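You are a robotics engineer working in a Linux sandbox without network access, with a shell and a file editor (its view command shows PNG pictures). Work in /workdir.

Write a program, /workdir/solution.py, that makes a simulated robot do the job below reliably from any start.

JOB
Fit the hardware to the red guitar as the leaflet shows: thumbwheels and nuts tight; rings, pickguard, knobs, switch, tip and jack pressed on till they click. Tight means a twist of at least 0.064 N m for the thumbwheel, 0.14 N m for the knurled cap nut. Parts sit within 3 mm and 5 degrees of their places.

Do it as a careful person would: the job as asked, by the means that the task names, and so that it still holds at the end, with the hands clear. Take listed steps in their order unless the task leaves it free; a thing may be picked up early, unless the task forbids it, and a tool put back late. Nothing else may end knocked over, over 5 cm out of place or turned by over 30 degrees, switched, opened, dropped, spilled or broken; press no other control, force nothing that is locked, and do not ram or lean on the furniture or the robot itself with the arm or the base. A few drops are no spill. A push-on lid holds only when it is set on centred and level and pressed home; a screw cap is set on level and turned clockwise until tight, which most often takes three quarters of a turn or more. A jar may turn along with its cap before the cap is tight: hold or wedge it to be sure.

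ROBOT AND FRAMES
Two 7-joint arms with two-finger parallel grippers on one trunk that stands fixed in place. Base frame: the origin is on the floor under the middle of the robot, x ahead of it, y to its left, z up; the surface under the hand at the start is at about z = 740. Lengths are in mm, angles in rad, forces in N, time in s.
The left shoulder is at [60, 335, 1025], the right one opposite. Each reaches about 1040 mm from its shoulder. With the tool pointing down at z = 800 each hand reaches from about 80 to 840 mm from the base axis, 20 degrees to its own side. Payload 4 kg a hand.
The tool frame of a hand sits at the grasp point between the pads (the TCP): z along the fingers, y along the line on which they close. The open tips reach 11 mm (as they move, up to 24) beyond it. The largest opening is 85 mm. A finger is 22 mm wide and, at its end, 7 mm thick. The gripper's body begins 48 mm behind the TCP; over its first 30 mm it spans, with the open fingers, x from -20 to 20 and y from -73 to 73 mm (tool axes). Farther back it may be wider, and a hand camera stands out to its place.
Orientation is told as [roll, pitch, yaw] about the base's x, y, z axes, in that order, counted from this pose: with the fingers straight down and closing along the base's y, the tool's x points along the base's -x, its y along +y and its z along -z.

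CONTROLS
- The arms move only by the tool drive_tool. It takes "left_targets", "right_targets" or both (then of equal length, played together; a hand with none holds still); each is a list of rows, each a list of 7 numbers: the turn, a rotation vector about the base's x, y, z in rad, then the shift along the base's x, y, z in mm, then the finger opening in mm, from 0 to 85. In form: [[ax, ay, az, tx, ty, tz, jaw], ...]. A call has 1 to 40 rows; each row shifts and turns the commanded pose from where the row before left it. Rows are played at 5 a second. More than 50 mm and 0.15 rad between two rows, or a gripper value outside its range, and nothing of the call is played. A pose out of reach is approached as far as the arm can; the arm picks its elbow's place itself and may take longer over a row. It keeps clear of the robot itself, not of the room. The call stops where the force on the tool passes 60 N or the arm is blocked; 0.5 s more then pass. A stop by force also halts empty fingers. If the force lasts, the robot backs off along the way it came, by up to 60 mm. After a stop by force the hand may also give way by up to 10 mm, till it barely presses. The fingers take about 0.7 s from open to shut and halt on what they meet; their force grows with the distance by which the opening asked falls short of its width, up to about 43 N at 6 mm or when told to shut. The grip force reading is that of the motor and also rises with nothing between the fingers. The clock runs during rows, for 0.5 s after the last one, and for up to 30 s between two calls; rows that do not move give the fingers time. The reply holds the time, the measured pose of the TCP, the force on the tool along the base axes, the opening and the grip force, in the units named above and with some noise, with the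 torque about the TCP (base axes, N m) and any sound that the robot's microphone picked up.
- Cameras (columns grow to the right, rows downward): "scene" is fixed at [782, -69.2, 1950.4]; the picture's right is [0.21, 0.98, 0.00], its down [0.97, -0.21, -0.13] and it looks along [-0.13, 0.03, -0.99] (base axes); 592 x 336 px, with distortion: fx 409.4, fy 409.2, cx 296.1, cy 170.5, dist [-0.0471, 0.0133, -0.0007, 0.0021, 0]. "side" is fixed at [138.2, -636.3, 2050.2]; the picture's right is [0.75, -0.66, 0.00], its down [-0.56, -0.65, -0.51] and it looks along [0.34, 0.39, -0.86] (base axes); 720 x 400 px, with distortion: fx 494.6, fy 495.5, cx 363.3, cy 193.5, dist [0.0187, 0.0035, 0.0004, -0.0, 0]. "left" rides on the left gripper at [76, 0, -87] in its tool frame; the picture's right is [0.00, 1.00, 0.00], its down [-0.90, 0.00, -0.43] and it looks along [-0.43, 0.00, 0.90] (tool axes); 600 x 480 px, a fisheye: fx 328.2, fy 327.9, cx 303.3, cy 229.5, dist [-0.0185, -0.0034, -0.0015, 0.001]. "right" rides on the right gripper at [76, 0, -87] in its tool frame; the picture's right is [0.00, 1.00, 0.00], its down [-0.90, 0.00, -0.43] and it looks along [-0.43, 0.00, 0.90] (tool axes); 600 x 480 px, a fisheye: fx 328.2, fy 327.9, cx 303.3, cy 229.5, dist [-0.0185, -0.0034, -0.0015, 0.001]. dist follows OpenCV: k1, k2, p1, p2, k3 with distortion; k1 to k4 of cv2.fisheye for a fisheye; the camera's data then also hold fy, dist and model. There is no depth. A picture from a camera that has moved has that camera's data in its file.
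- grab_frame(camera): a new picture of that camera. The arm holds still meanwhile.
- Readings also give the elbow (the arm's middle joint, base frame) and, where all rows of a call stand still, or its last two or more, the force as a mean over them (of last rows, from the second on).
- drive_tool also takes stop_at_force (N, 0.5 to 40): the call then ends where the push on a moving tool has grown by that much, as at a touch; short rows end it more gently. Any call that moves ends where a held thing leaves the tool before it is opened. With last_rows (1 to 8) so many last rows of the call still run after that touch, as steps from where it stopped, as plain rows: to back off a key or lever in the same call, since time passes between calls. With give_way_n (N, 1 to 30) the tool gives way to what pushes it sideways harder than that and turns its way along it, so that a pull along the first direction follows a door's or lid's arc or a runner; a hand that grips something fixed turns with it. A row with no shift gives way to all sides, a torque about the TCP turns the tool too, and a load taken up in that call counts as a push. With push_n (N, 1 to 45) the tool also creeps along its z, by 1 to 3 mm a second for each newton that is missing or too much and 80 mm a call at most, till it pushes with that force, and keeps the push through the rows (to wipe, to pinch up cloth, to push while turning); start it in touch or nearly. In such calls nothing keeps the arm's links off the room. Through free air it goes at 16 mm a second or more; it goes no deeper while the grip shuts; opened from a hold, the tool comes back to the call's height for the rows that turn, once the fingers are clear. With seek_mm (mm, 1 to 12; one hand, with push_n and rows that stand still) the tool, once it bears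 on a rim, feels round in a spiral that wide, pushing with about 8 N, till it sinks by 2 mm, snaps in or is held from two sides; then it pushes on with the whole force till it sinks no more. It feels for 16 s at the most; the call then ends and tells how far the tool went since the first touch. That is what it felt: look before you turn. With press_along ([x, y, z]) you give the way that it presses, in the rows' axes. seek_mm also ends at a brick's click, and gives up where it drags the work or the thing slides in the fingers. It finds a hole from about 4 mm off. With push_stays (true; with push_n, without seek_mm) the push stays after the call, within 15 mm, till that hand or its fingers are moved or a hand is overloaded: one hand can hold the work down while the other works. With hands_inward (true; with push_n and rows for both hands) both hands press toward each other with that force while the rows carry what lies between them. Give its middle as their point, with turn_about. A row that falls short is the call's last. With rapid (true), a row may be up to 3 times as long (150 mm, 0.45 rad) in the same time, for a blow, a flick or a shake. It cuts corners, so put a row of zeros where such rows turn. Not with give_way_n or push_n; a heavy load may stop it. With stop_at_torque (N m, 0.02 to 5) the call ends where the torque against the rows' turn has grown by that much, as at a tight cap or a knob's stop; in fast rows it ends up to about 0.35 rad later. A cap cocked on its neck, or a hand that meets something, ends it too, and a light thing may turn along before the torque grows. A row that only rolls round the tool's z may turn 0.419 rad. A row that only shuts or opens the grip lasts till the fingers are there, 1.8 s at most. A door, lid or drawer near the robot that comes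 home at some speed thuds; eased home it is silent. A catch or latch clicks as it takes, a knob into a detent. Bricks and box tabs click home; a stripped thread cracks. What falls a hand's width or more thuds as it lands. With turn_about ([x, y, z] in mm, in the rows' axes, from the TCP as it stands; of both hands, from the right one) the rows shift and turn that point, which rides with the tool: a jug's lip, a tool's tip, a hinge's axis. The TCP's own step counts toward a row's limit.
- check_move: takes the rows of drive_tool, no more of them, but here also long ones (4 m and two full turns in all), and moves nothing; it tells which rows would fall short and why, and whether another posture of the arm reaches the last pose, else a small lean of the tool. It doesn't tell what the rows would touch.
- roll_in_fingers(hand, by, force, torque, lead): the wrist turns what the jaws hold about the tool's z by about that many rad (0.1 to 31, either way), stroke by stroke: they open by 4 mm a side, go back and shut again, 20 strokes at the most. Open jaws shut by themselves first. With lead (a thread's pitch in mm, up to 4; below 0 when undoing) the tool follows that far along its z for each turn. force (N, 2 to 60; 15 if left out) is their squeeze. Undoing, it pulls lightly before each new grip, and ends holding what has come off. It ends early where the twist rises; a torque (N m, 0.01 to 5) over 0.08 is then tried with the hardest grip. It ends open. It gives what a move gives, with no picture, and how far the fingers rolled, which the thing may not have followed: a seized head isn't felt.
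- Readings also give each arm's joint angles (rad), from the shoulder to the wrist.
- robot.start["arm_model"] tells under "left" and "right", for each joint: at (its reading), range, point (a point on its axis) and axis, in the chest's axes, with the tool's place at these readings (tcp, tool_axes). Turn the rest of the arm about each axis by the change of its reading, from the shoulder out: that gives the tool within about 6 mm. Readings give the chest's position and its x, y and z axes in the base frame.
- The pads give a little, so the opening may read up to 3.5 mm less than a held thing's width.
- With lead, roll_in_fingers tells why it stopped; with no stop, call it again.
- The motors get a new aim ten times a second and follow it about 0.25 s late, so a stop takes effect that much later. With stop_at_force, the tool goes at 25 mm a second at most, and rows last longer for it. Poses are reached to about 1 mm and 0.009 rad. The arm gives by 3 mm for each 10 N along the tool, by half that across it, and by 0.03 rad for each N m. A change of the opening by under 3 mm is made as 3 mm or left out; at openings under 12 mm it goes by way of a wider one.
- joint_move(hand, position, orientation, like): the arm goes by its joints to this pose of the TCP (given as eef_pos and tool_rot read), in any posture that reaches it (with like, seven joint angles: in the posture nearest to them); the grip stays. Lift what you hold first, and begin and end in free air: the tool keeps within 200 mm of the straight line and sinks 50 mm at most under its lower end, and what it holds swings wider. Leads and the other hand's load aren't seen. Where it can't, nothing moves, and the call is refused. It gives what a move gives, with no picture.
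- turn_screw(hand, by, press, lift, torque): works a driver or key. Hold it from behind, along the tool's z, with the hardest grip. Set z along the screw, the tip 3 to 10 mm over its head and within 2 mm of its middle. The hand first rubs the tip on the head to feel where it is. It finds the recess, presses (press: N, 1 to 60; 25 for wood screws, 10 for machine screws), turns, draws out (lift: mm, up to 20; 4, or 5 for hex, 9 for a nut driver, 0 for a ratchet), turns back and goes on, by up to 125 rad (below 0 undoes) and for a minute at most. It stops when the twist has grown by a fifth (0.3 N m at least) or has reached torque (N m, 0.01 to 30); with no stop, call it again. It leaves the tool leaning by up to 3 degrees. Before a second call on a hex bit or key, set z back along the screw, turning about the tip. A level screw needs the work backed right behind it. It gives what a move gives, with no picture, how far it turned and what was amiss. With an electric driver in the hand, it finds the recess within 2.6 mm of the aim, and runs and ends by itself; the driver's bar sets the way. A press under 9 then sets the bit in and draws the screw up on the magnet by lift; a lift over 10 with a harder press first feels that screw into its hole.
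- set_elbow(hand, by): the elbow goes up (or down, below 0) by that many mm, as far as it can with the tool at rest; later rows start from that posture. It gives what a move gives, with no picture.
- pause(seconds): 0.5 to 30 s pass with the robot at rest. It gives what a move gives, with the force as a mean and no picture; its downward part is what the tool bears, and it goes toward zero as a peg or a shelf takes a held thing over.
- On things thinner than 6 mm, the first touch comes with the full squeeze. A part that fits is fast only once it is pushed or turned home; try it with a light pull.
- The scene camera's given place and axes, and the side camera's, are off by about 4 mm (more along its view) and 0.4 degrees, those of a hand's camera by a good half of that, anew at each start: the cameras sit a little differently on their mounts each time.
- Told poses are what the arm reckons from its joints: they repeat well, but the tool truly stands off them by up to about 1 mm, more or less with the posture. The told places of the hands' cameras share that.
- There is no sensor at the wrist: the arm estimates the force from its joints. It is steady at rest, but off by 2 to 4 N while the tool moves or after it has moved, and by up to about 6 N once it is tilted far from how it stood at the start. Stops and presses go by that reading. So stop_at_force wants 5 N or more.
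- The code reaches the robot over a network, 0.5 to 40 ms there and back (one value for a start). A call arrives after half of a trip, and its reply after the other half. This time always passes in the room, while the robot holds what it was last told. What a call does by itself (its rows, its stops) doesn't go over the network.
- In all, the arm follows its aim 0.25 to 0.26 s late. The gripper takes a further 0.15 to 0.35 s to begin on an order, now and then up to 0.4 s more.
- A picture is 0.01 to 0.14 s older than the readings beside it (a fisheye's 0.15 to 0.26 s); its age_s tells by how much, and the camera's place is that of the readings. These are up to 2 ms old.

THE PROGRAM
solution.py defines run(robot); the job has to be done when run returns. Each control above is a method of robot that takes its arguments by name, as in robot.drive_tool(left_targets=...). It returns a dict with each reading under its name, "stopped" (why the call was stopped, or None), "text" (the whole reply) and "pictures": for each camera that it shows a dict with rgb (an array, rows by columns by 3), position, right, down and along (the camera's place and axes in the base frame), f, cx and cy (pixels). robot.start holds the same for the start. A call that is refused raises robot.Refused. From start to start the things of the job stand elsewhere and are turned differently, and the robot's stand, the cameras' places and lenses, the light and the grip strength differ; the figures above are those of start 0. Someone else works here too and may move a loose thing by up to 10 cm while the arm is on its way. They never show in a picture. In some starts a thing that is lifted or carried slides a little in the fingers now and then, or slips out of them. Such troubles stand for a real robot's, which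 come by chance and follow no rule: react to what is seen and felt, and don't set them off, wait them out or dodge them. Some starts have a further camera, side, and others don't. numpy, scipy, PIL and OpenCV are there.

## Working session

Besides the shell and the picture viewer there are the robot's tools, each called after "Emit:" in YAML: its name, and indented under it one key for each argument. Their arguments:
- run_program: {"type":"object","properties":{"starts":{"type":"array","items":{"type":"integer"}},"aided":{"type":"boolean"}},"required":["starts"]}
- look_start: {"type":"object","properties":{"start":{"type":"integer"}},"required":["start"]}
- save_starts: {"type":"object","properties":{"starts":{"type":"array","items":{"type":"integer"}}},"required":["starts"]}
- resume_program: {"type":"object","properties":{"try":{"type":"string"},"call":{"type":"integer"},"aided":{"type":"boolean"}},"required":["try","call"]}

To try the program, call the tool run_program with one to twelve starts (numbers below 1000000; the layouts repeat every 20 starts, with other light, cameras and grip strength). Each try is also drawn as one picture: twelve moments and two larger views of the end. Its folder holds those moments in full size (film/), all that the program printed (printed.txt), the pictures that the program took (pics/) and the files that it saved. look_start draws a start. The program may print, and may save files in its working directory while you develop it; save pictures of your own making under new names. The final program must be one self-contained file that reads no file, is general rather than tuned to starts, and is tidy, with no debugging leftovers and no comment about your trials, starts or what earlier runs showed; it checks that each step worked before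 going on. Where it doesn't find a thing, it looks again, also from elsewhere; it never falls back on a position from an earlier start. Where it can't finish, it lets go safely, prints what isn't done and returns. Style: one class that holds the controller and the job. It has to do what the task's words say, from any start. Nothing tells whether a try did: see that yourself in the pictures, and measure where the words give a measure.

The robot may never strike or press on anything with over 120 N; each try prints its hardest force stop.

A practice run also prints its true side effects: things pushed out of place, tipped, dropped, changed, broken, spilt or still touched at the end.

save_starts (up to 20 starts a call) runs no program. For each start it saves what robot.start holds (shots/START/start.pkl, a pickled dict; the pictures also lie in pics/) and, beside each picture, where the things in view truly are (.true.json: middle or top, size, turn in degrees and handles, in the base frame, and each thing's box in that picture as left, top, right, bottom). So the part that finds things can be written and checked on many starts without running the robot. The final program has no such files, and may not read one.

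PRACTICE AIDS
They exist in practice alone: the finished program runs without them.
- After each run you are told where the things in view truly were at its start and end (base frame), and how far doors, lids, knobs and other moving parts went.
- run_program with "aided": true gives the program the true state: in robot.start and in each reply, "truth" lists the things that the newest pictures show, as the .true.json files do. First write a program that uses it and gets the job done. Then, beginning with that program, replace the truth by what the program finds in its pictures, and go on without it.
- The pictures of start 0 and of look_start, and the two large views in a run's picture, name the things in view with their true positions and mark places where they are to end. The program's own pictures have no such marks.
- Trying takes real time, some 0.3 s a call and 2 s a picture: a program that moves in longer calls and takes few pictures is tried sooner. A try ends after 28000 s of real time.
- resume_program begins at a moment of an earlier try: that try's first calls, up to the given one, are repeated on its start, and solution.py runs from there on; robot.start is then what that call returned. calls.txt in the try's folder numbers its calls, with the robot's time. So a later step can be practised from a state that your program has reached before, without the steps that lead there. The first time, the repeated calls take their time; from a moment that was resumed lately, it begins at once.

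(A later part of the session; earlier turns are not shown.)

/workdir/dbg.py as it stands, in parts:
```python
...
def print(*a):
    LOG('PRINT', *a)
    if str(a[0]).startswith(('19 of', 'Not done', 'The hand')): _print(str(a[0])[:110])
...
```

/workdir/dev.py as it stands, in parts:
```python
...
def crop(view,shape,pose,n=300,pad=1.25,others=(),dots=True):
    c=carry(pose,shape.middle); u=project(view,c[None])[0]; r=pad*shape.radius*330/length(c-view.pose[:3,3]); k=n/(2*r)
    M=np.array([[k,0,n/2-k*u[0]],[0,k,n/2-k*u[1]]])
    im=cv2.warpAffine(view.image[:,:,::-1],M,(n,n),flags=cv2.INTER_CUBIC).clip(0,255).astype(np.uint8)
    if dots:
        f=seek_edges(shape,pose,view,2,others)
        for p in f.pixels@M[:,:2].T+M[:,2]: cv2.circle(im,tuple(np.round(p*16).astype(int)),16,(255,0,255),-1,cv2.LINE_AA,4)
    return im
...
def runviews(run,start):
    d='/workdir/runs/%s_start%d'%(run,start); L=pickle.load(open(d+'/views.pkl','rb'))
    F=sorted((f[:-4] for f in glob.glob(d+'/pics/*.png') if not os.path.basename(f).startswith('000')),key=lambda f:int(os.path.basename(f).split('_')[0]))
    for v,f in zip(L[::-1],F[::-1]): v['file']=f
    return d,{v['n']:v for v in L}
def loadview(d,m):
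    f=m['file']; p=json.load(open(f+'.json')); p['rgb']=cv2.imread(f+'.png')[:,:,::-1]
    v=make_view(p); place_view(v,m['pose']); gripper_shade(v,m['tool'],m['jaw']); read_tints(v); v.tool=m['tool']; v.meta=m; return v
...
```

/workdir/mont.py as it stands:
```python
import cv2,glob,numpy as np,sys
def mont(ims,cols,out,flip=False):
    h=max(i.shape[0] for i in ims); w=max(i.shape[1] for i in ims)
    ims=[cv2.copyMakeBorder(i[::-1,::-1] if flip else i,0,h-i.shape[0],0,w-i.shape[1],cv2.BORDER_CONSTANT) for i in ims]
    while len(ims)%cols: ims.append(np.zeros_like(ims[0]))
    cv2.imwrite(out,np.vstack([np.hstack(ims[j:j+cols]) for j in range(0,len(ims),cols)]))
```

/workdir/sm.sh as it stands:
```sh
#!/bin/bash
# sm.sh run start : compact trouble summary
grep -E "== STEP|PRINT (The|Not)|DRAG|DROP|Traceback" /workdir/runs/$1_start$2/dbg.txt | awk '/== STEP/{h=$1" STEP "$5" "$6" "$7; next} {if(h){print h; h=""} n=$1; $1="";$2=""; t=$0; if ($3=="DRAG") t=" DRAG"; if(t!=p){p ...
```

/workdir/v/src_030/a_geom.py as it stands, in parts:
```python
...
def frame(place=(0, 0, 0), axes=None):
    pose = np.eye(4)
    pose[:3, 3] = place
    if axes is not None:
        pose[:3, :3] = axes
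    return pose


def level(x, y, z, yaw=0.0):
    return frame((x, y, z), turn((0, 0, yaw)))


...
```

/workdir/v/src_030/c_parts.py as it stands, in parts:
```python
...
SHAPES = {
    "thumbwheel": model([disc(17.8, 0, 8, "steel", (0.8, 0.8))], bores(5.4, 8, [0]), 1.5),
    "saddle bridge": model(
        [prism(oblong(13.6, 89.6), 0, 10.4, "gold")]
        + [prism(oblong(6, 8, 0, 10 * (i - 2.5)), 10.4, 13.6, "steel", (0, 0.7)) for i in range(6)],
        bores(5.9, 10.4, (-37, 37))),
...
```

```bash
cd /workdir
cat lg.sh; ./lg.sh 031 135 13 40 230; echo ------; ./lg.sh 031 139 9 40 230
```

```text
#!/bin/bash
# lg.sh run start step [lines]
awk -v s="STEP $3 " 'index($0,"== STEP"){p=index($0,s)>0} p' /workdir/runs/$1_start$2/dbg.txt | cut -c1-${5:-190} | head -${4:-60}
567 1492 == STEP 13 control plate cpu 82.13
572 1504  inspect control plate [612.3 267.4 762.4] y0 t2 s0.29 -> control plate [613.1 264.1 764.3] y-8 t0 s0.24 [5.5 6.7 6.5 -10.0 0.0] ['contr t1 y172 0.22']
572 1504  pick left pitch 11.46 cost 1.33 open 45.60 to seat q3 0.04
578 1518    width 32.00 held [2.5 0.0 36.5]
581 1523  DROP control plate [511.4 79.1 851.0] [-73.7 -26.3 67.0]
581 1523 PRINT The control plate: dropped on purpose
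588 1538  search control plate 3
588 1538    truth [([565.0, 190.0, 778.0], 137)]
588 1538    new control plate [574.8 191.5 788.2] y169 t26 s0.07
592 1554  inspect control plate [574.8 191.5 788.2] y169 t26 s0.07 -> control plate [564.4 192.7 779.5] y169 t27 s0.13 [3.9 6.1 6.2 -10.0 0.0] ['contr t1 y45 0.00']
592 1554  pick left pitch -7.50 cost 0.59 open 45.60 to [543.7 334.7 748.0] q3 0.04
599 1572    width 32.00 held [5.0 0.0 31.3]
604 1577    load slid 0.48 0.19 [-0.4 0.2 0.0] [0.6 -1.2 -0.3]
607 1583    set down control plate [543.6 334.4 767.5] y-150 t0 s1.00
613 1596  inspect control plate [543.6 334.4 767.5] y-150 t0 s1.00 -> None None None
619 1611  search control plate 3
619 1611    truth [([544.0, 336.0, 761.0], 133)]
619 1611    new control plate [539.6 337.2 766.2] y-150 t13 s0.11
623 1624  inspect control plate [539.6 337.2 766.2] y-150 t13 s0.11 -> control plate [539.6 336.6 763.6] y-150 t23 s0.12 [3.1 5.7 7.6 -10.0 0.0] ['contr t5 y30 0.08']
623 1624  pick left pitch -0.00 cost 0.50 open 45.60 to [543.7 334.7 748.0] q3 0.11
630 1640    width 32.00 held [0.9 -0.0 34.5]
635 1650    load slid 0.35 0.22 [0.0 -0.3 0.0] [-0.2 0.5 0.4]
638 1655    set down control plate [543.3 334.9 767.6] y-0 t0 s1.00
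644 1667  inspect control plate [543.3 334.9 767.6] y-0 t0 s1.00 -> control plate [540.3 332.1 759.7] y-180 t46 s0.14 [3.9 6.8 6.2 -10.0 0.0] ['contr t9 y-180 0.11']
644 1667  pick left pitch 37.50 cost 1.32 open 20.00 to [543.7 334.7 748.0] q3 0.11
650 1682    short [0.3 -0.8 11.0] [-0.7, 0.5, -1.4] stopped in row 8 (left hand): the force on the tool changed  [0.29, 0.915, -0.192, 1.573, 0.831, 1.161, 0.611]
651 1683 PRINT The control plate: the fingers met something on their way to it
659 1700  search control plate 3
659 1700    truth [([540.0, 336.0, 761.0], 133)]
663 1708  inspect control plate [540.3 332.1 759.7] y-180 t46 s0.06 -> control plate [540.4 335.6 759.9] y180 t46 s0.14 [3.7 6.9 6.4 -10.0 3.9] ['contr t7 y-180 0.11']
663 1708  pick left pitch 30.00 cost 1.35 open 20.00 to [543.7 354.7 748.0] q3 0.22
669 1724    short [0.8 0.4 12.3] [0.5, 0.3, -1.4] stopped in row 8 (left hand): the force on the tool changed  [0.241, 0.841, -0.155, 1.63, 0.735, 1.018, 0.724]
670 1726 PRINT The control plate: the fingers met something on their way to it
678 1743  search control plate 3
678 1743    truth [([540.0, 338.0, 761.0], 133)]
682 1751  inspect control plate [540.4 335.6 759.9] y180 t46 s0.05 -> control plate [539.7 336.4 760.4] y-180 t40 s0.13 [3.5 6.6 6.7 -10.0 0.0] ['contr t8 y-1 0.12']
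682 1751  DRAG control plate [539.7 336.4 760.4] y-180 t40 s0.13 ('left', array([539.48061059, 328.72629299, 798.76295373]), array([ 0.,  0., -1.]), array([-1.0000000e+02, -1.2246468e-14,  0.0000000e+00]))
688 1771    short [0.0 -0.8 -22.1] [1.5, -1.7, 6.5] None [-0.11, 0.611, -0.154, 2.068, 0.187, 0.473, 0.604]
696 1783  inspect control plate [439.7 336.4 760.4] y-180 t40 s0.13 -> control plate [458.5 339.7 768.2] y175 t16 s0.09 [2.7 5.2 6.9 -10.0 0.0] ['contr t55 y176 0.03']
696 1783  pick left pitch -7.50 cost 0.12 open 45.60 to [483.7 354.7 748.0] q3 0.27
------
406 1241 == STEP 9 twin-coil pickup cpu 54.95
411 1247  inspect twin-coil pickup [281.6 440.2 758.0] y1 t18 s0.60 -> twin-coil pickup [282.6 440.6 760.4] y1 t19 s0.47 [6.3 8.2 6.4 8.7 6.4] ['twin- t161 y176 0.20']
411 1247  pick left pitch 37.50 cost 1.23 open 51.60 to [336.3 651.0 740.0] q3 -0.97
419 1262    width 37.90 held [11.7 0.0 28.2]
424 1267    load slid 0.90 0.55 [-0.6 0.4 0.6] [0.1 -0.5 -0.9]
428 1274    set down twin-coil pickup [336.3 650.5 755.1] y1 t0 s1.00
434 1286  inspect twin-coil pickup [336.3 650.5 755.1] y1 t0 s1.00 -> twin-coil pickup [336.2 650.7 755.1] y-0 t0 s0.65 [5.8 7.9 8.8 9.4 1.5] ['twin- t180 y-2 0.24']
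434 1286  pick left pitch -0.00 cost 0.02 open 51.60 to seat q3 -0.04
440 1296    width 37.90 held [-0.3 -0.0 43.3]
443 1298    stopped stopped in row 5 (left hand): the held thing left the tool; the commanded pose is now the measured one
443 1300 PRINT The twin-coil pickup: it slipped out of the fingers
450 1318  search twin-coil pickup 3
450 1318    truth [([320.0, 581.0, 759.0], 90)]
450 1318    new twin-coil pickup [320.0 581.7 758.0] y85 t90 s0.37
450 1318    new twin-coil pickup [334.8 538.0 762.7] y117 t1 s0.08
456 1329  inspect twin-coil pickup [320.0 581.7 758.0] y85 t90 s0.37 -> twin-coil pickup [319.2 581.6 758.9] y85 t90 s0.31 [6.2 7.5 8.6 -10.0 7.5] ['twin- t89 y-94 0.31']
456 1329  pick left pitch -52.50 cost 3.14 open 83.61 to [336.3 651.0 740.0] q3 -0.93
463 1339    width 70.00 held [15.0 -0.0 30.0]
468 1347    load slid 0.49 0.31 [-0.2 0.0 -0.1] [-0.4 1.1 -0.4]
472 1353    set down twin-coil pickup [336.5 651.5 755.1] y151 t0 s1.00
478 1363  inspect twin-coil pickup [336.5 651.5 755.1] y151 t0 s1.00 -> twin-coil pickup [336.5 651.2 755.1] y150 t0 s0.37 [7.7 7.4 8.9 -10.0 5.5] ['twin- t179 y-0 0.31']
478 1363  pick left pitch -0.00 cost 0.01 open 51.60 to seat q3 -0.11
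484 1373    width 37.90 held [0.8 0.0 43.1]
489 1382    load slid 0.28 0.25 [-0.2 -0.0 0.2] [-0.0 0.0 0.0]
489 1382    guitar 0.59 [0.2 -0.1 0.2]
491 1383    load slid 0.20 0.26 [-0.1 0.1 0.1] [-0.2 0.1 0.0]
491 1383    guitar 0.57 [-0.1 -0.4 -0.1]
494 1390    push 6  [20.3 0.6 -18.0] [-0.4, 3.2, 4.3]
499 1395    guitar 0.59 [0.1 0.3 -0.2]
503 1400    guitar 0.60 [-0.5 -0.4 0.1]
507 1407    guitar 0.67 [0.3 0.2 0.1]
507 1407    confirm 0.19 [-0.5 -0.7 0.0] 0.01
507 1407 PRINT The twin-coil pickup: it does not sit on its seat
512 1416  inspect twin-coil pickup [447.3 80.3 781.2] y90 t0 s1.00 -> None None None
519 1428  inspect twin-coil pickup [334.8 538.0 762.7] y117 t1 s0.08 -> twin-coil pickup [333.8 544.1 763.1] y90 t0 s0.09 [3.1 3.8 7.6 -10.0 0.0] ['twin- t180 y59 0.03']
519 1428  DRAG twin-coil pickup [333.8 544.1 763.1] y90 t0 s0.09 None
519 1428 PRINT The twin-coil pickup: the hands can't get at it
526 1452  search twin-coil pickup 3
526 1452    truth [([447.0, 80.0, 781.0], 180)]
533 1462  inspect twin-coil pickup [333.8 544.1 763.1] y90 t0 s0.04 -> twin-coil pickup [330.5 545.0 760.4] y-90 t17 s0.08 [3.9 3.2 7.4 -10.0 13.0] ['twin- t90 y-91 0.06']
```

```bash
cd /workdir && python - <<'E'
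import re,glob,collections,numpy as np
D=collections.defaultdict(list)
for f in sorted(glob.glob('runs/03[01]_start*/dbg.txt')+glob.glob('runs/029_start*/dbg.txt')):
    for l in open(f):
        m=re.search(r'inspect .* -> (.*? pickup) \[.*?\] y\S+ t(\d+) s(\S+) \[(.*?)\] (.*)',l)
        if m and int(m[2])<10: D[m[1]].append((float(m[4].split()[3]),float(m[3]),f.split('/')[1][2:],m[5].strip()))
for k,v in D.items():
    v.sort(); print(k,len(v),np.percentile([x[0] for x in v],[0,5,10,25,50,75]))
    for x in v[:9]: print('   ',x)
E
```

```text
covered pickup 44 [0.   7.5  7.53 7.95 8.2  8.6 ]
    (0.0, 0.21, '9_start113', "['cover t179 y119 0.18']")
    (7.4, 0.32, '9_start113', "['cover t179 y178 0.16']")
    (7.5, 0.33, '0_start207', "['cover t173 y136 0.15']")
    (7.5, 0.39, '0_start210', "['cover t179 y44 0.17']")
    (7.5, 0.42, '0_start202', "['cover t179 y-139 0.19']")
    (7.6, 0.29, '9_start103', "['cover t179 y5 0.14']")
    (7.7, 0.37, '1_start136', "['cover t179 y137 0.17']")
    (7.8, 0.39, '0_start200', "['cover t178 y-18 0.19']")
    (7.8, 0.41, '1_start139', "['cover t180 y-8 0.19']")
slim pickup 36 [-10.     7.05   7.5    8.     8.85   9.05]
    (-10.0, 0.41, '9_start104', "['slim  t180 y15 0.33']")
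    (6.9, 0.58, '9_start103', "['slim  t180 y-90 0.26']")
    (7.1, 0.45, '9_start102', "['slim  t180 y-169 0.19']")
    (7.4, 0.62, '0_start210', "['slim  t180 y-95 0.27']")
    (7.6, 0.81, '1_start120', "['slim  t180 y-137 0.34']")
    (7.7, 0.56, '1_start132', "['slim  t180 y41 0.23']")
    (7.7, 0.64, '0_start203', "['slim  t180 y107 0.26']")
    (7.7, 0.81, '1_start120', "['slim  t180 y-28 0.33']")
    (8.0, 0.42, '9_start101', "['slim  t180 y-26 0.17']")
twin-coil pickup 113 [-10.  -10.  -10.    0.3   0.4   9.1]
    (-10.0, 0.08, '1_start139', "['twin- t177 y-86 0.05']")
    (-10.0, 0.08, '1_start139', "['twin- t91 y90 0.06']")
    (-10.0, 0.09, '1_start139', "['twin- t178 y-68 0.05']")
    (-10.0, 0.09, '1_start139', "['twin- t179 y-119 0.06']")
    (-10.0, 0.09, '1_start139', "['twin- t180 y59 0.03']")
    (-10.0, 0.09, '1_start139', "['twin- t180 y88 0.06']")
    (-10.0, 0.09, '1_start139', "['twin- t90 y-91 0.06']")
    (-10.0, 0.1, '1_start139', "['twin- t179 y69 0.02']")
    (-10.0, 0.1, '1_start139', "['twin- t180 y-122 0.06']")
```

```bash
cd /workdir && python - <<'E'
import re,glob,collections,numpy as np
D=collections.defaultdict(list)
for f in sorted(glob.glob('runs/03[01]_start*/dbg.txt')+glob.glob('runs/02[2-9]_start*/dbg.txt')):
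    for l in open(f):
        m=re.search(r'inspect .* -> ([a-z -]*?) \[.*?\] y\S+ t(\d+) s(\S+) \[(.*?)\] (.*)',l)
        if m and int(m[2])<30 and float(m[3])>.15 and len(m[4].split())==5: D[m[1]].append((float(m[4].split()[3]),float(m[3]),f.split('/')[1][1:],int(m[2])))
for k,v in D.items():
    v.sort(); print(k,len(v),np.percentile([x[0] for x in v],[0,2,5,10,25,50,75]).round(1), [x for x in v[:4]])
E
./lg.sh 031 138 4 24 230; ./sm.sh 031 133 150 | tail -22; ./sm.sh 031 134 150 | tail -12
```

```text
thumbwheel 179 [4.8 5.  5.4 5.6 6.2 7.3 8.6] [(4.8, 0.21, '31_start136', 0), (4.8, 0.23, '29_start105', 0), (5.0, 0.19, '23_start49', 0), (5.0, 0.21, '29_start101', 0)]
saddle bridge 78 [6.2 6.9 8.1 8.3 8.6 8.9 9.1] [(6.2, 0.21, '31_start133', 0), (6.4, 0.35, '30_start208', 0), (7.3, 0.37, '30_start211', 0), (7.8, 0.5, '31_start138', 0)]
tailpiece bar 110 [1.9 7.6 8.2 8.5 8.9 9.1 9.3] [(1.9, 0.26, '22_start22', 0), (6.3, 0.3, '30_start201', 0), (7.5, 0.46, '30_start200', 0), (7.9, 0.34, '29_start100', 0)]
cap nut 181 [-10. -10. -10. -10. -10. -10. -10.] [(-10.0, 0.17, '29_start119', 0), (-10.0, 0.19, '29_start102', 0), (-10.0, 0.21, '29_start113', 0), (-10.0, 0.24, '29_start113', 0)]
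covered pickup 80 [0.  7.1 7.4 7.5 8.  8.2 8.5] [(0.0, 0.21, '29_start113', 0), (6.9, 0.16, '31_start125', 20), (7.3, 0.35, '29_start103', 17), (7.4, 0.32, '23_start53', 0)]
slim pickup 62 [-10.    3.2   6.5   6.9   7.7   8.8   9. ] [(-10.0, 0.41, '29_start104', 0), (3.0, 0.38, '22_start21', 0), (3.7, 0.31, '22_start34', 0), (6.5, 0.61, '23_start40', 0)]
twin-coil pickup 89 [-10.    0.2   8.2   8.5   8.8   9.    9.3] [(-10.0, 0.37, '31_start139', 0), (0.0, 0.23, '29_start103', 5), (0.3, 0.21, '29_start119', 5), (7.4, 0.43, '30_start211', 0)]
pickup ring 160 [3.8 4.8 5.4 6.2 6.7 7.4 7.9] [(3.8, 0.44, '22_start26', 0), (4.1, 0.44, '22_start25', 0), (4.7, 0.41, '30_start209', 0), (4.8, 0.38, '30_start206', 0)]
pickguard 73 [0.5 2.1 2.6 3.2 5.8 7.9 8.8] [(0.5, 0.38, '31_start120', 10), (1.8, 0.29, '23_start58', 0), (2.4, 0.44, '22_start27', 0), (2.6, 0.43, '22_start27', 0)]
control plate 86 [-10. -10. -10. -10. -10. -10. -10.] [(-10.0, 0.18, '31_start135', 0), (-10.0, 0.19, '23_start51', 0), (-10.0, 0.19, '23_start51', 0), (-10.0, 0.21, '31_start135', 0)]
control knob 140 [7.4 7.5 7.8 8.1 8.4 8.6 8.9] [(7.4, 0.41, '30_start211', 0), (7.4, 0.44, '22_start22', 0), (7.5, 0.29, '31_start135', 0), (7.5, 0.5, '31_start135', 0)]
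jack 43 [7.9 7.9 8.  8.4 8.8 9.1 9.3] [(7.9, 0.36, '30_start202', 0), (7.9, 0.56, '31_start120', 0), (8.0, 0.59, '30_start203', 0), (8.1, 0.55, '22_start26', 0)]
switch 61 [-10. -10. -10. -10. -10. -10. -10.] [(-10.0, 0.22, '22_start29', 29), (-10.0, 0.32, '30_start203', 0), (-10.0, 0.33, '30_start200', 0), (-10.0, 0.34, '30_start211', 0)]
switch tip 120 [-10. -10. -10. -10. -10. -10. -10.] [(-10.0, 0.25, '22_start34', 0), (-10.0, 0.25, '22_start34', 0), (-10.0, 0.26, '22_start22', 0), (-10.0, 0.26, '22_start34', 0)]
187 492 == STEP 4 tailpiece bar cpu 29.40
192 502  inspect tailpiece bar [733.8 -274.7 755.3] y99 t4 s0.64 -> tailpiece bar [734.4 -275.1 756.3] y99 t0 s0.57 [6.4 8.0 7.2 8.9 0.8] ['tailp t179 y-82 0.17']
192 502  pick right pitch 0.00 cost 0.16 open 32.80 to seat q3 -0.34
199 515    width 18.80 held [0.4 0.0 27.3]
202 520  DROP tailpiece bar [665.6 -165.9 844.7] [157.7 32.0 61.3]
202 520 PRINT The tailpiece bar: dropped on purpose
209 530  search tailpiece bar 3
209 530    truth [([693.0, -223.0, 748.0], 180)]
209 530    new tailpiece bar [693.0 -222.6 752.3] y92 t1 s0.44
213 542  inspect tailpiece bar [693.0 -222.6 752.3] y92 t1 s0.44 -> tailpiece bar [693.0 -222.7 752.3] y92 t0 s0.38 [5.8 7.7 5.5 8.8 0.0] ['tailp t179 y-93 0.29']
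213 542  DRAG tailpiece bar [693.0 -222.7 752.3] y92 t0 s0.38 ('right', array([ 692.57944304, -222.7802229 ,  785.78967472]), array([ 0.12370198, -0.21425811, -0.96891242]), array([70.,  0.,  0.]))
220 569 PRINT The tailpiece bar: the fingertips did not find it
228 582  search tailpiece bar 3
228 582    truth [([693.0, -223.0, 748.0], 180)]
232 592  inspect tailpiece bar [693.0 -222.7 752.3] y92 t0 s0.15 -> tailpiece bar [692.9 -223.2 752.4] y92 t0 s0.38 [5.8 7.5 5.5 9.1 0.0] ['tailp t180 y-102 0.29']
232 592  DRAG tailpiece bar [692.9 -223.2 752.4] y92 t0 s0.38 ('right', array([ 692.55363879, -223.19735522,  785.9313919 ]), array([ 0.12370198, -0.21425811, -0.96891242]), array([70.,  0.,  0.]))
239 617 PRINT The tailpiece bar: the fingertips did not find it
247 630  search tailpiece bar 3
247 630    truth [([693.0, -223.0, 748.0], 180)]
251 641  inspect tailpiece bar [692.9 -223.2 752.4] y92 t0 s0.15 -> tailpiece bar [693.0 -222.7 752.0] y92 t0 s0.36 [5.8 7.7 5.4 8.2 0.0] ['tailp t179 y-92 0.28']
251 641  DRAG tailpiece bar [693.0 -222.7 752.0] y92 t0 s0.36 ('right', array([ 695.58199792, -227.18650305,  785.54989349]), array([ 0.12370198, -0.21425811, -0.96891242]), array([70.,  0.,  0.]))
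258 667 PRINT The tailpiece bar: the fingertips did not find it
267 682  search tailpiece bar 3
267 682    truth [([693.0, -223.0, 748.0], 180)]
78 STEP 2 thumbwheel cpu
   99  DROP thumbwheel [439.5 -233.3 848.3] [284.3 9.2 64.6]
   158  PRINT The thumbwheel: its thread does not take this way up
254 STEP 3 saddle bridge
   270  DROP saddle bridge [443.4 -18.7 848.8] [70.0 0.1 64.8]
302 STEP 4 tailpiece bar
   317  DROP tailpiece bar [561.1 -174.0 847.0] [217.6 127.3 62.9]
   328  DRAG tailpiece bar [579.6 -179.7 749.5] y81 t90 s0.34 ('right', array([ 579.30963659, -179.97549161, 783.40140286]), array([ 0., 0., -1.]), ar
   701  PRINT Not done (the tailpiece bar could not be fitted): tailpiece bar, cap nut, cap nut, covered pickup, slim pickup, twin-coil pickup, pickup
42 STEP 1 thumbwheel cpu
   61  DROP thumbwheel [632.6 -394.3 848.0] [334.6 -15.5 64.6]
   84  PRINT The thumbwheel: it slipped out of the fingers
214 STEP 3 saddle bridge
   230  DROP saddle bridge [585.1 -222.8 848.4] [162.9 -60.9 64.5]
   241  DRAG saddle bridge [555.5 -323.1 754.8] y180 t180 s0.32 ('right', array([ 556.21886804, -322.44567744, 786.13308766]), array([ 0., 0., -1.]), 
   416  PRINT The saddle bridge: the fingertips did not find it
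   428  DRAG saddle bridge [484.8 -442.1 751.5] y-33 t164 s0.30 ('right', array([ 509.39784686, -474.30941268, 790.12121286]), array([ 0., 0., -1.]), 
   435  PRINT The saddle bridge: the fingertips did not find it
   447  DRAG saddle bridge [467.0 -447.0 747.8] y20 t90 s0.27 ('right', array([ 467.71743465, -447.84666528, 779.13853685]), array([ 0., 0., -1.]), ar
   636  PRINT Not done (the saddle bridge could not be fitted): saddle bridge, tailpiece bar, cap nut, cap nut, covered pickup, slim pickup, twin-coil
```

```bash
cd /workdir && python - <<'E'
import re,glob,collections,numpy as np
D=collections.defaultdict(list)
for f in sorted(glob.glob('runs/03[01]_start*/dbg.txt')+glob.glob('runs/029_start*/dbg.txt')):
    for l in open(f):
        m=re.search(r"inspect .* -> ([a-z -]*?) \[.*?\] y\S+ t(\d+) s(\S+) \[(.*?)\] \['(.....) t(\d+) y\S+ (\S+)'",l)
        if m and float(m[3])>.13 and m[1][:5]==m[5] and float(m[7])>0:
            a,b=int(m[2]),int(m[6]); u=lambda t:np.interp(np.radians(t),(0.1, 0.5, 1.6, 2.6), (1, 0.85, 0.8, 0.6))
            if a<40 and b>140: D[m[1]].append((round(float(m[3])/u(a)/(float(m[7])/u(b)),2),f.split('/')[1][1:].replace('_start','/'),l.split()[0]))
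            if a>140 and b<40: D[m[1]+' FLIPPED'].append((round(float(m[3])/u(a)/(float(m[7])/u(b)),2),f.split('/')[1][1:].replace('_start','/'),l.split()[0]))
for k,v in sorted(D.items()):
    v=sorted((float(a),b,c) for a,b,c in v); print(k,len(v),np.percentile([x[0] for x in v],[5,10,25,50,75]).round(2), v[:7])
E
cat u11.py; cat u6.py; cat both.sh
```

```text
cap nut 68 [1.23 1.27 1.29 1.33 1.37] [(1.2, '29/104', '263'), (1.2, '30/200', '287'), (1.23, '29/103', '320'), (1.23, '30/203', '200'), (1.23, '31/120', '477'), (1.23, '31/120', '539'), (1.26, '29/100', '344')]
cap nut FLIPPED 1 [1.67 1.67 1.67 1.67 1.67] [(1.67, '31/132', '283')]
control knob 76 [2.22 2.66 2.88 3.   3.11] [(1.93, '31/135', '973'), (2.03, '31/135', '1668'), (2.08, '31/135', '1766'), (2.22, '31/135', '1333'), (2.22, '31/135', '1718'), (2.25, '31/135', '1285'), (2.53, '30/200', '646')]
covered pickup 49 [1.21 1.24 1.29 1.35 1.42] [(0.7, '29/113', '700'), (1.18, '31/125', '311'), (1.2, '29/113', '490'), (1.23, '30/200', '358'), (1.24, '29/103', '377'), (1.24, '31/125', '291'), (1.25, '30/211', '242')]
pickguard 1 [41.4 41.4 41.4 41.4 41.4] [(41.4, '30/201', '496')]
pickguard FLIPPED 23 [1.72 1.83 1.83 1.84 1.97] [(1.71, '31/125', '753'), (1.71, '31/125', '835'), (1.83, '31/125', '653'), (1.83, '31/125', '683'), (1.83, '31/125', '723'), (1.83, '31/125', '733'), (1.83, '31/125', '743')]
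pickup ring 108 [1.31 1.33 1.38 1.45 1.51] [(1.2, '30/205', '375'), (1.2, '30/206', '378'), (1.23, '30/209', '470'), (1.25, '29/105', '452'), (1.29, '29/102', '561'), (1.31, '29/102', '669'), (1.32, '29/104', '625')]
saddle bridge 49 [0.93 1.11 1.29 1.46 1.55] [(0.83, '30/207', '321'), (0.84, '29/119', '140'), (0.91, '29/107', '146'), (0.97, '31/133', '281'), (1.08, '31/136', '139'), (1.12, '31/136', '118'), (1.24, '29/104', '154')]
saddle bridge FLIPPED 15 [2.72 3.01 3.12 3.23 3.38] [(2.22, '31/134', '428'), (2.94, '31/134', '283'), (3.11, '31/134', '325'), (3.11, '31/134', '339'), (3.12, '31/134', '297'), (3.12, '31/134', '311'), (3.14, '31/134', '241')]
slim pickup 37 [1.22 1.4  1.47 1.54 1.57] [(0.69, '29/105', '384'), (0.75, '29/104', '524'), (1.34, '29/103', '402'), (1.38, '30/210', '291'), (1.42, '29/102', '411'), (1.43, '31/120', '661'), (1.45, '31/139', '364')]
switch tip 18 [1.48 1.55 1.61 1.67 1.74] [(1.37, '30/211', '756'), (1.5, '31/132', '903'), (1.57, '30/205', '775'), (1.6, '30/202', '699'), (1.6, '30/203', '854'), (1.63, '30/209', '827'), (1.65, '30/200', '822')]
tailpiece bar 74 [0.77 0.79 1.6  1.8  1.91] [(0.6, '31/138', '431'), (0.72, '31/138', '393'), (0.77, '31/138', '251'), (0.77, '31/138', '271'), (0.77, '31/138', '290'), (0.77, '31/138', '309'), (0.79, '31/138', '213')]
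tailpiece bar FLIPPED 18 [1.88 1.98 2.09 2.19 2.28] [(1.85, '31/138', '417'), (1.89, '31/138', '583'), (2.02, '31/138', '611'), (2.07, '31/138', '485'), (2.08, '31/138', '513'), (2.12, '31/138', '376'), (2.16, '31/138', '555')]
thumbwheel 82 [0.6  0.6  0.6  0.62 0.63] [(0.6, '29/100', '51'), (0.6, '29/100', '85'), (0.6, '29/101', '106'), (0.6, '29/101', '49'), (0.6, '29/101', '73'), (0.6, '29/102', '48'), (0.6, '29/103', '49')]
thumbwheel FLIPPED 6 [0.98 0.98 0.99 1.   1.01] [(0.97, '30/207', '112'), (0.99, '30/207', '199'), (1.0, '29/113', '225'), (1.01, '31/133', '175'), (1.01, '31/137', '142'), (1.02, '30/209', '174')]
twin-coil pickup 61 [0.73 1.36 1.44 1.53 1.6 ] [(0.7, '29/119', '458'), (0.7, '29/119', '478'), (0.72, '31/139', '478'), (0.73, '29/103', '462'), (1.28, '29/103', '426'), (1.3, '29/100', '735'), (1.36, '30/211', '294')]
"""replay of the first inspection of each step; compares with the log. usage: u11.py k K run [regex]"""
from dev import *
import sys,re,time
cv2.setNumThreads(1)
k,K=int(sys.argv[1]),int(sys.argv[2]); R=[]
for d in sorted(glob.glob('/workdir/runs/%s_start*'%sys.argv[3]))[k::K]:
    L=open(d+'/dbg.txt').read().split('\n'); s=int(d.split('start')[1]); _,V=runviews(sys.argv[3],s)
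    for i,l in enumerate(L):
        if '== STEP' not in l: continue
        nxt=next((m for m in L[i+1:i+4] if 'joint_move' not in m),'')
        m=re.search(r'^(\d+) \d+  inspect (.*?) \[(.*?)\] .*? -> (.*?) \[(.*?)\] y(\S+) t(\d+) s(\S+)',nxt)
        if not m or not os.path.exists(d+'/state%s.pkl'%l.split()[0]): continue
        if len(sys.argv)>4 and not re.search(sys.argv[4],'%d/%s %s'%(s,m[1],m[2])): continue
        J=loadjob(d,int(l.split()[0])); p=np.array(m[3].split(),float)
        for t in J.loose: t.first=getattr(t,'first',False)
        t=min(J.loose,key=lambda t:length(middle_of(t)-p))
        views=[loadview(d,V[n]) for n in sorted(V) if n<=int(m[1])][-2:] if 0 else [loadview(d,V[n]) for n in [n for n in sorted(V) if n<=int(m[1])][-2:]]
        it=iter(views); J.look_at=lambda *a: next(it)
        t0=time.time(); r=J.inspect(t); dt=time.time()-t0
        e=length(middle_of(r)-np.array(m[5].split(),float)) if r else 99
        dy=abs(wrap((np.radians(float(m[6]))-yaw_of(r.pose))*(2 if KINDS[r.name].repeats==PI else 1)))/(2 if KINDS[r.name].repeats==PI else 1) if r and KINDS[r.name].repeats else 0
        R.append((e,dt,r.sure/float(m[8]) if r else 0))
        if not r or r.name!=m[4] or e>0.8 or abs(np.degrees(tilt_of(r.pose))-int(m[7]))>4 or dy>0.04 or r.sure<0.75*float(m[8]):
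            print(s,m[1],m[4],m[5],'y',m[6],'t',m[7],'s',m[8],'->',r and '%s e%.1f y%.0f t%.0f s%.2f'%(r.name,e,np.degrees(yaw_of(r.pose)),np.degrees(tilt_of(r.pose)),r.sure),r and np.round(r.terms,2),flush=True)
R=np.array(R); print('z',len(R),np.median(R,0).round(2),R.max(0).round(1))
"""offline replay of search_near after drops. usage: u6.py part nparts [filter]"""
from dev import *
import sys,re,time
cv2.setNumThreads(1)
def searches(run):
    for d in sorted(glob.glob('/workdir/runs/%s_start*'%run)):
        L=open(d+'/dbg.txt').read().split('\n'); state=None; picked=[]; armed=False
        for i,l in enumerate(L):
            if '== STEP' in l: state=int(l.split()[0]); picked=[]
            m=re.search(r' inspect (.*?) \[(.*?)\]',l)
            if m: picked.append(np.array(m[2].split(),float))
            if ' DROP ' in l or 'slipped out' in l or 'not come fast' in l or 'left the tool; the com' in l: armed=True
            m=re.search(r' search (.*) 3$',l)
            if m and armed:
                armed=False
                tr=eval(L[i+1].split('truth')[1]) if 'truth' in L[i+1] else []
                yield d,state,int(l.split()[0]),m[1],list(picked),tr
def setup(d,state,n,name,picked):
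    J=loadjob(d,state); s=int(d.split('start')[1]); _,V=runviews(os.path.basename(d)[:3],s)
    for t in J.loose: t.first=False
    J.loose=[t for t in J.loose if not (t.name==name and any(length(middle_of(t)-p)<6 for p in picked))]
    ms=[V[k] for k in sorted(V) if k<=n][-3:]; J.guitar=ms[-1]['guitar']
    views=[loadview(d,m) for m in ms]
    return J,views
def centre(views):
    A=0;b=0
    for v in views:
        w=v.pose[:3,2]; M=np.eye(3)-np.outer(w,w); A=A+M; b=b+M@v.pose[:3,3]
    return np.linalg.solve(A,b)
if __name__=='__main__':
    k,K=int(sys.argv[1]),int(sys.argv[2]); ok=tot=0
    C=[c for r in os.environ.get('RUNS','029').split(',') for c in searches(r)]
    for d,state,n,name,picked,tr in C[k::K]:
        tag='%s/%d'%(d[-3:],n)
        if len(sys.argv)>3 and not re.search(sys.argv[3],tag): continue
        J,views=setup(d,state,n,name,picked); old=list(J.loose)
        known=[middle_of(t) for t in old if t.name==name]+[carry(J.guitar@p.pose,SHAPES[name].middle) for p in J.fitted if p.name==name]
        tr=[(np.array(c),t) for c,t in tr if c and all(length(np.array(c)-q)>6 for q in known)]
        drop=[l for l in open(d+'/dbg.txt') if ' DROP ' in l and 0<n-int(l.split()[0])<14]
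        mid=np.array(re.search(r'\[(.*?)\]',drop[-1])[1].split(),float) if drop else picked[-1] if tr==[] else tr[0][0]
        t0=time.time(); J.discover(views,np.linalg.norm(J.cells.places-mid[:2],axis=2)<170,name)
        new=sorted((t for t in J.loose if not any(t is o for o in old)),key=lambda t:(t.name!=name,-t.sure))
        e=min([length(middle_of(new[0])-c) for c,_ in tr],default=-1) if new and new[0].name==name else 99
        tot+=1; ok+=e<6
        print(tag,name[:9],'OK ' if 0<=e<6 else '?? ' if e<0 else 'BAD',[(c.tolist(),t) for c,t in tr] if not 0<=e<6 else 't%d'%tr[0][1],'|',' '.join('%s%s t%.0f s%.2f;'%('' if t.name==name else t.name[:6],middle_of(t).round().astype(int) if j or e>=6 or e<0 else '',np.degrees(tilt_of(t.pose)),t.sure) for j,t in enumerate(new[:4])),'%.0fs'%(time.time()-t0),flush=True)
    print(ok,'of',tot)
#!/bin/bash
# both.sh script [args]: runs two halves
export OMP_NUM_THREADS=1 OPENBLAS_NUM_THREADS=1
s=$1; shift
timeout 560 python $s 0 2 "$@" > v/h0.txt 2>&1 & timeout 560 python $s 1 2 "$@" > v/h1.txt 2>&1; wait; cat v/h0.txt v/h1.txt | sort | cut -c1-${W:-200}
```

```bash
cd /workdir && for a in "030 207 321" "029 119 140" "029 107 146" "031 133 281"; do set -- $a; grep "^$3 .*inspect" runs/$1_start$2/dbg.txt | cut -c1-220; done
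cat > w1.py <<'E'
from dev import *
import sys,re
ims=[]
for run,s,n in (('030',207,321),('029',119,140),('029',107,146),('031',133,281),('031',134,241),('031',138,213),('031',135,644)):
    d,V=runviews(run,s)
    l=next(l for l in open(d+'/dbg.txt') if l.startswith('%d '%n) and 'inspect' in l)
    m=re.search(r'-> (.*?) \[(.*?)\] y(\S+) t(\d+)',l); name=m[1]; p=np.array(m[2].split(),float)
    pose=frame(p)@level(0,0,0,np.radians(float(m[3])))@frame(-SHAPES[name].middle)
    for k in [k for k in sorted(V) if k<=n][-2:]:
        ims.append(crop(loadview(d,V[k]),SHAPES[name],pose,260,1.1,dots=False))
ims+=[np.zeros_like(ims[0])]*2
cv2.imwrite('v/a.png',np.vstack([np.hstack(ims[i:i+4]) for i in range(0,16,4)]))
E
python w1.py
```

```text
321 736  inspect saddle bridge [809.2 -218.3 753.5] y86 t10 s0.55 -> saddle bridge [809.9 -218.2 754.2] y86 t10 s0.47 [6.4 7.3 6.7 8.6 0.0] ['saddl t170 y98 0.35']
140 440  inspect saddle bridge [428.0 -2.0 800.7] y-43 t163 s0.20 -> saddle bridge [428.9 -1.1 803.6] y-63 t17 s0.22 [5.6 5.3 5.2 9.4 8.4] ['saddl t163 y-46 0.17']
146 441  inspect saddle bridge [808.1 -217.8 754.4] y86 t10 s0.61 -> saddle bridge [809.2 -217.5 754.1] y86 t9 s0.55 [7.0 7.1 7.2 9.1 3.4] ['saddl t171 y87 0.37']
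281 679  inspect saddle bridge [444.2 -18.9 794.3] y-65 t180 s0.18 -> saddle bridge [444.1 -18.4 797.9] y85 t0 s0.21 [6.0 5.1 5.3 6.2 0.0] ['saddl t179 y171 0.13']
```

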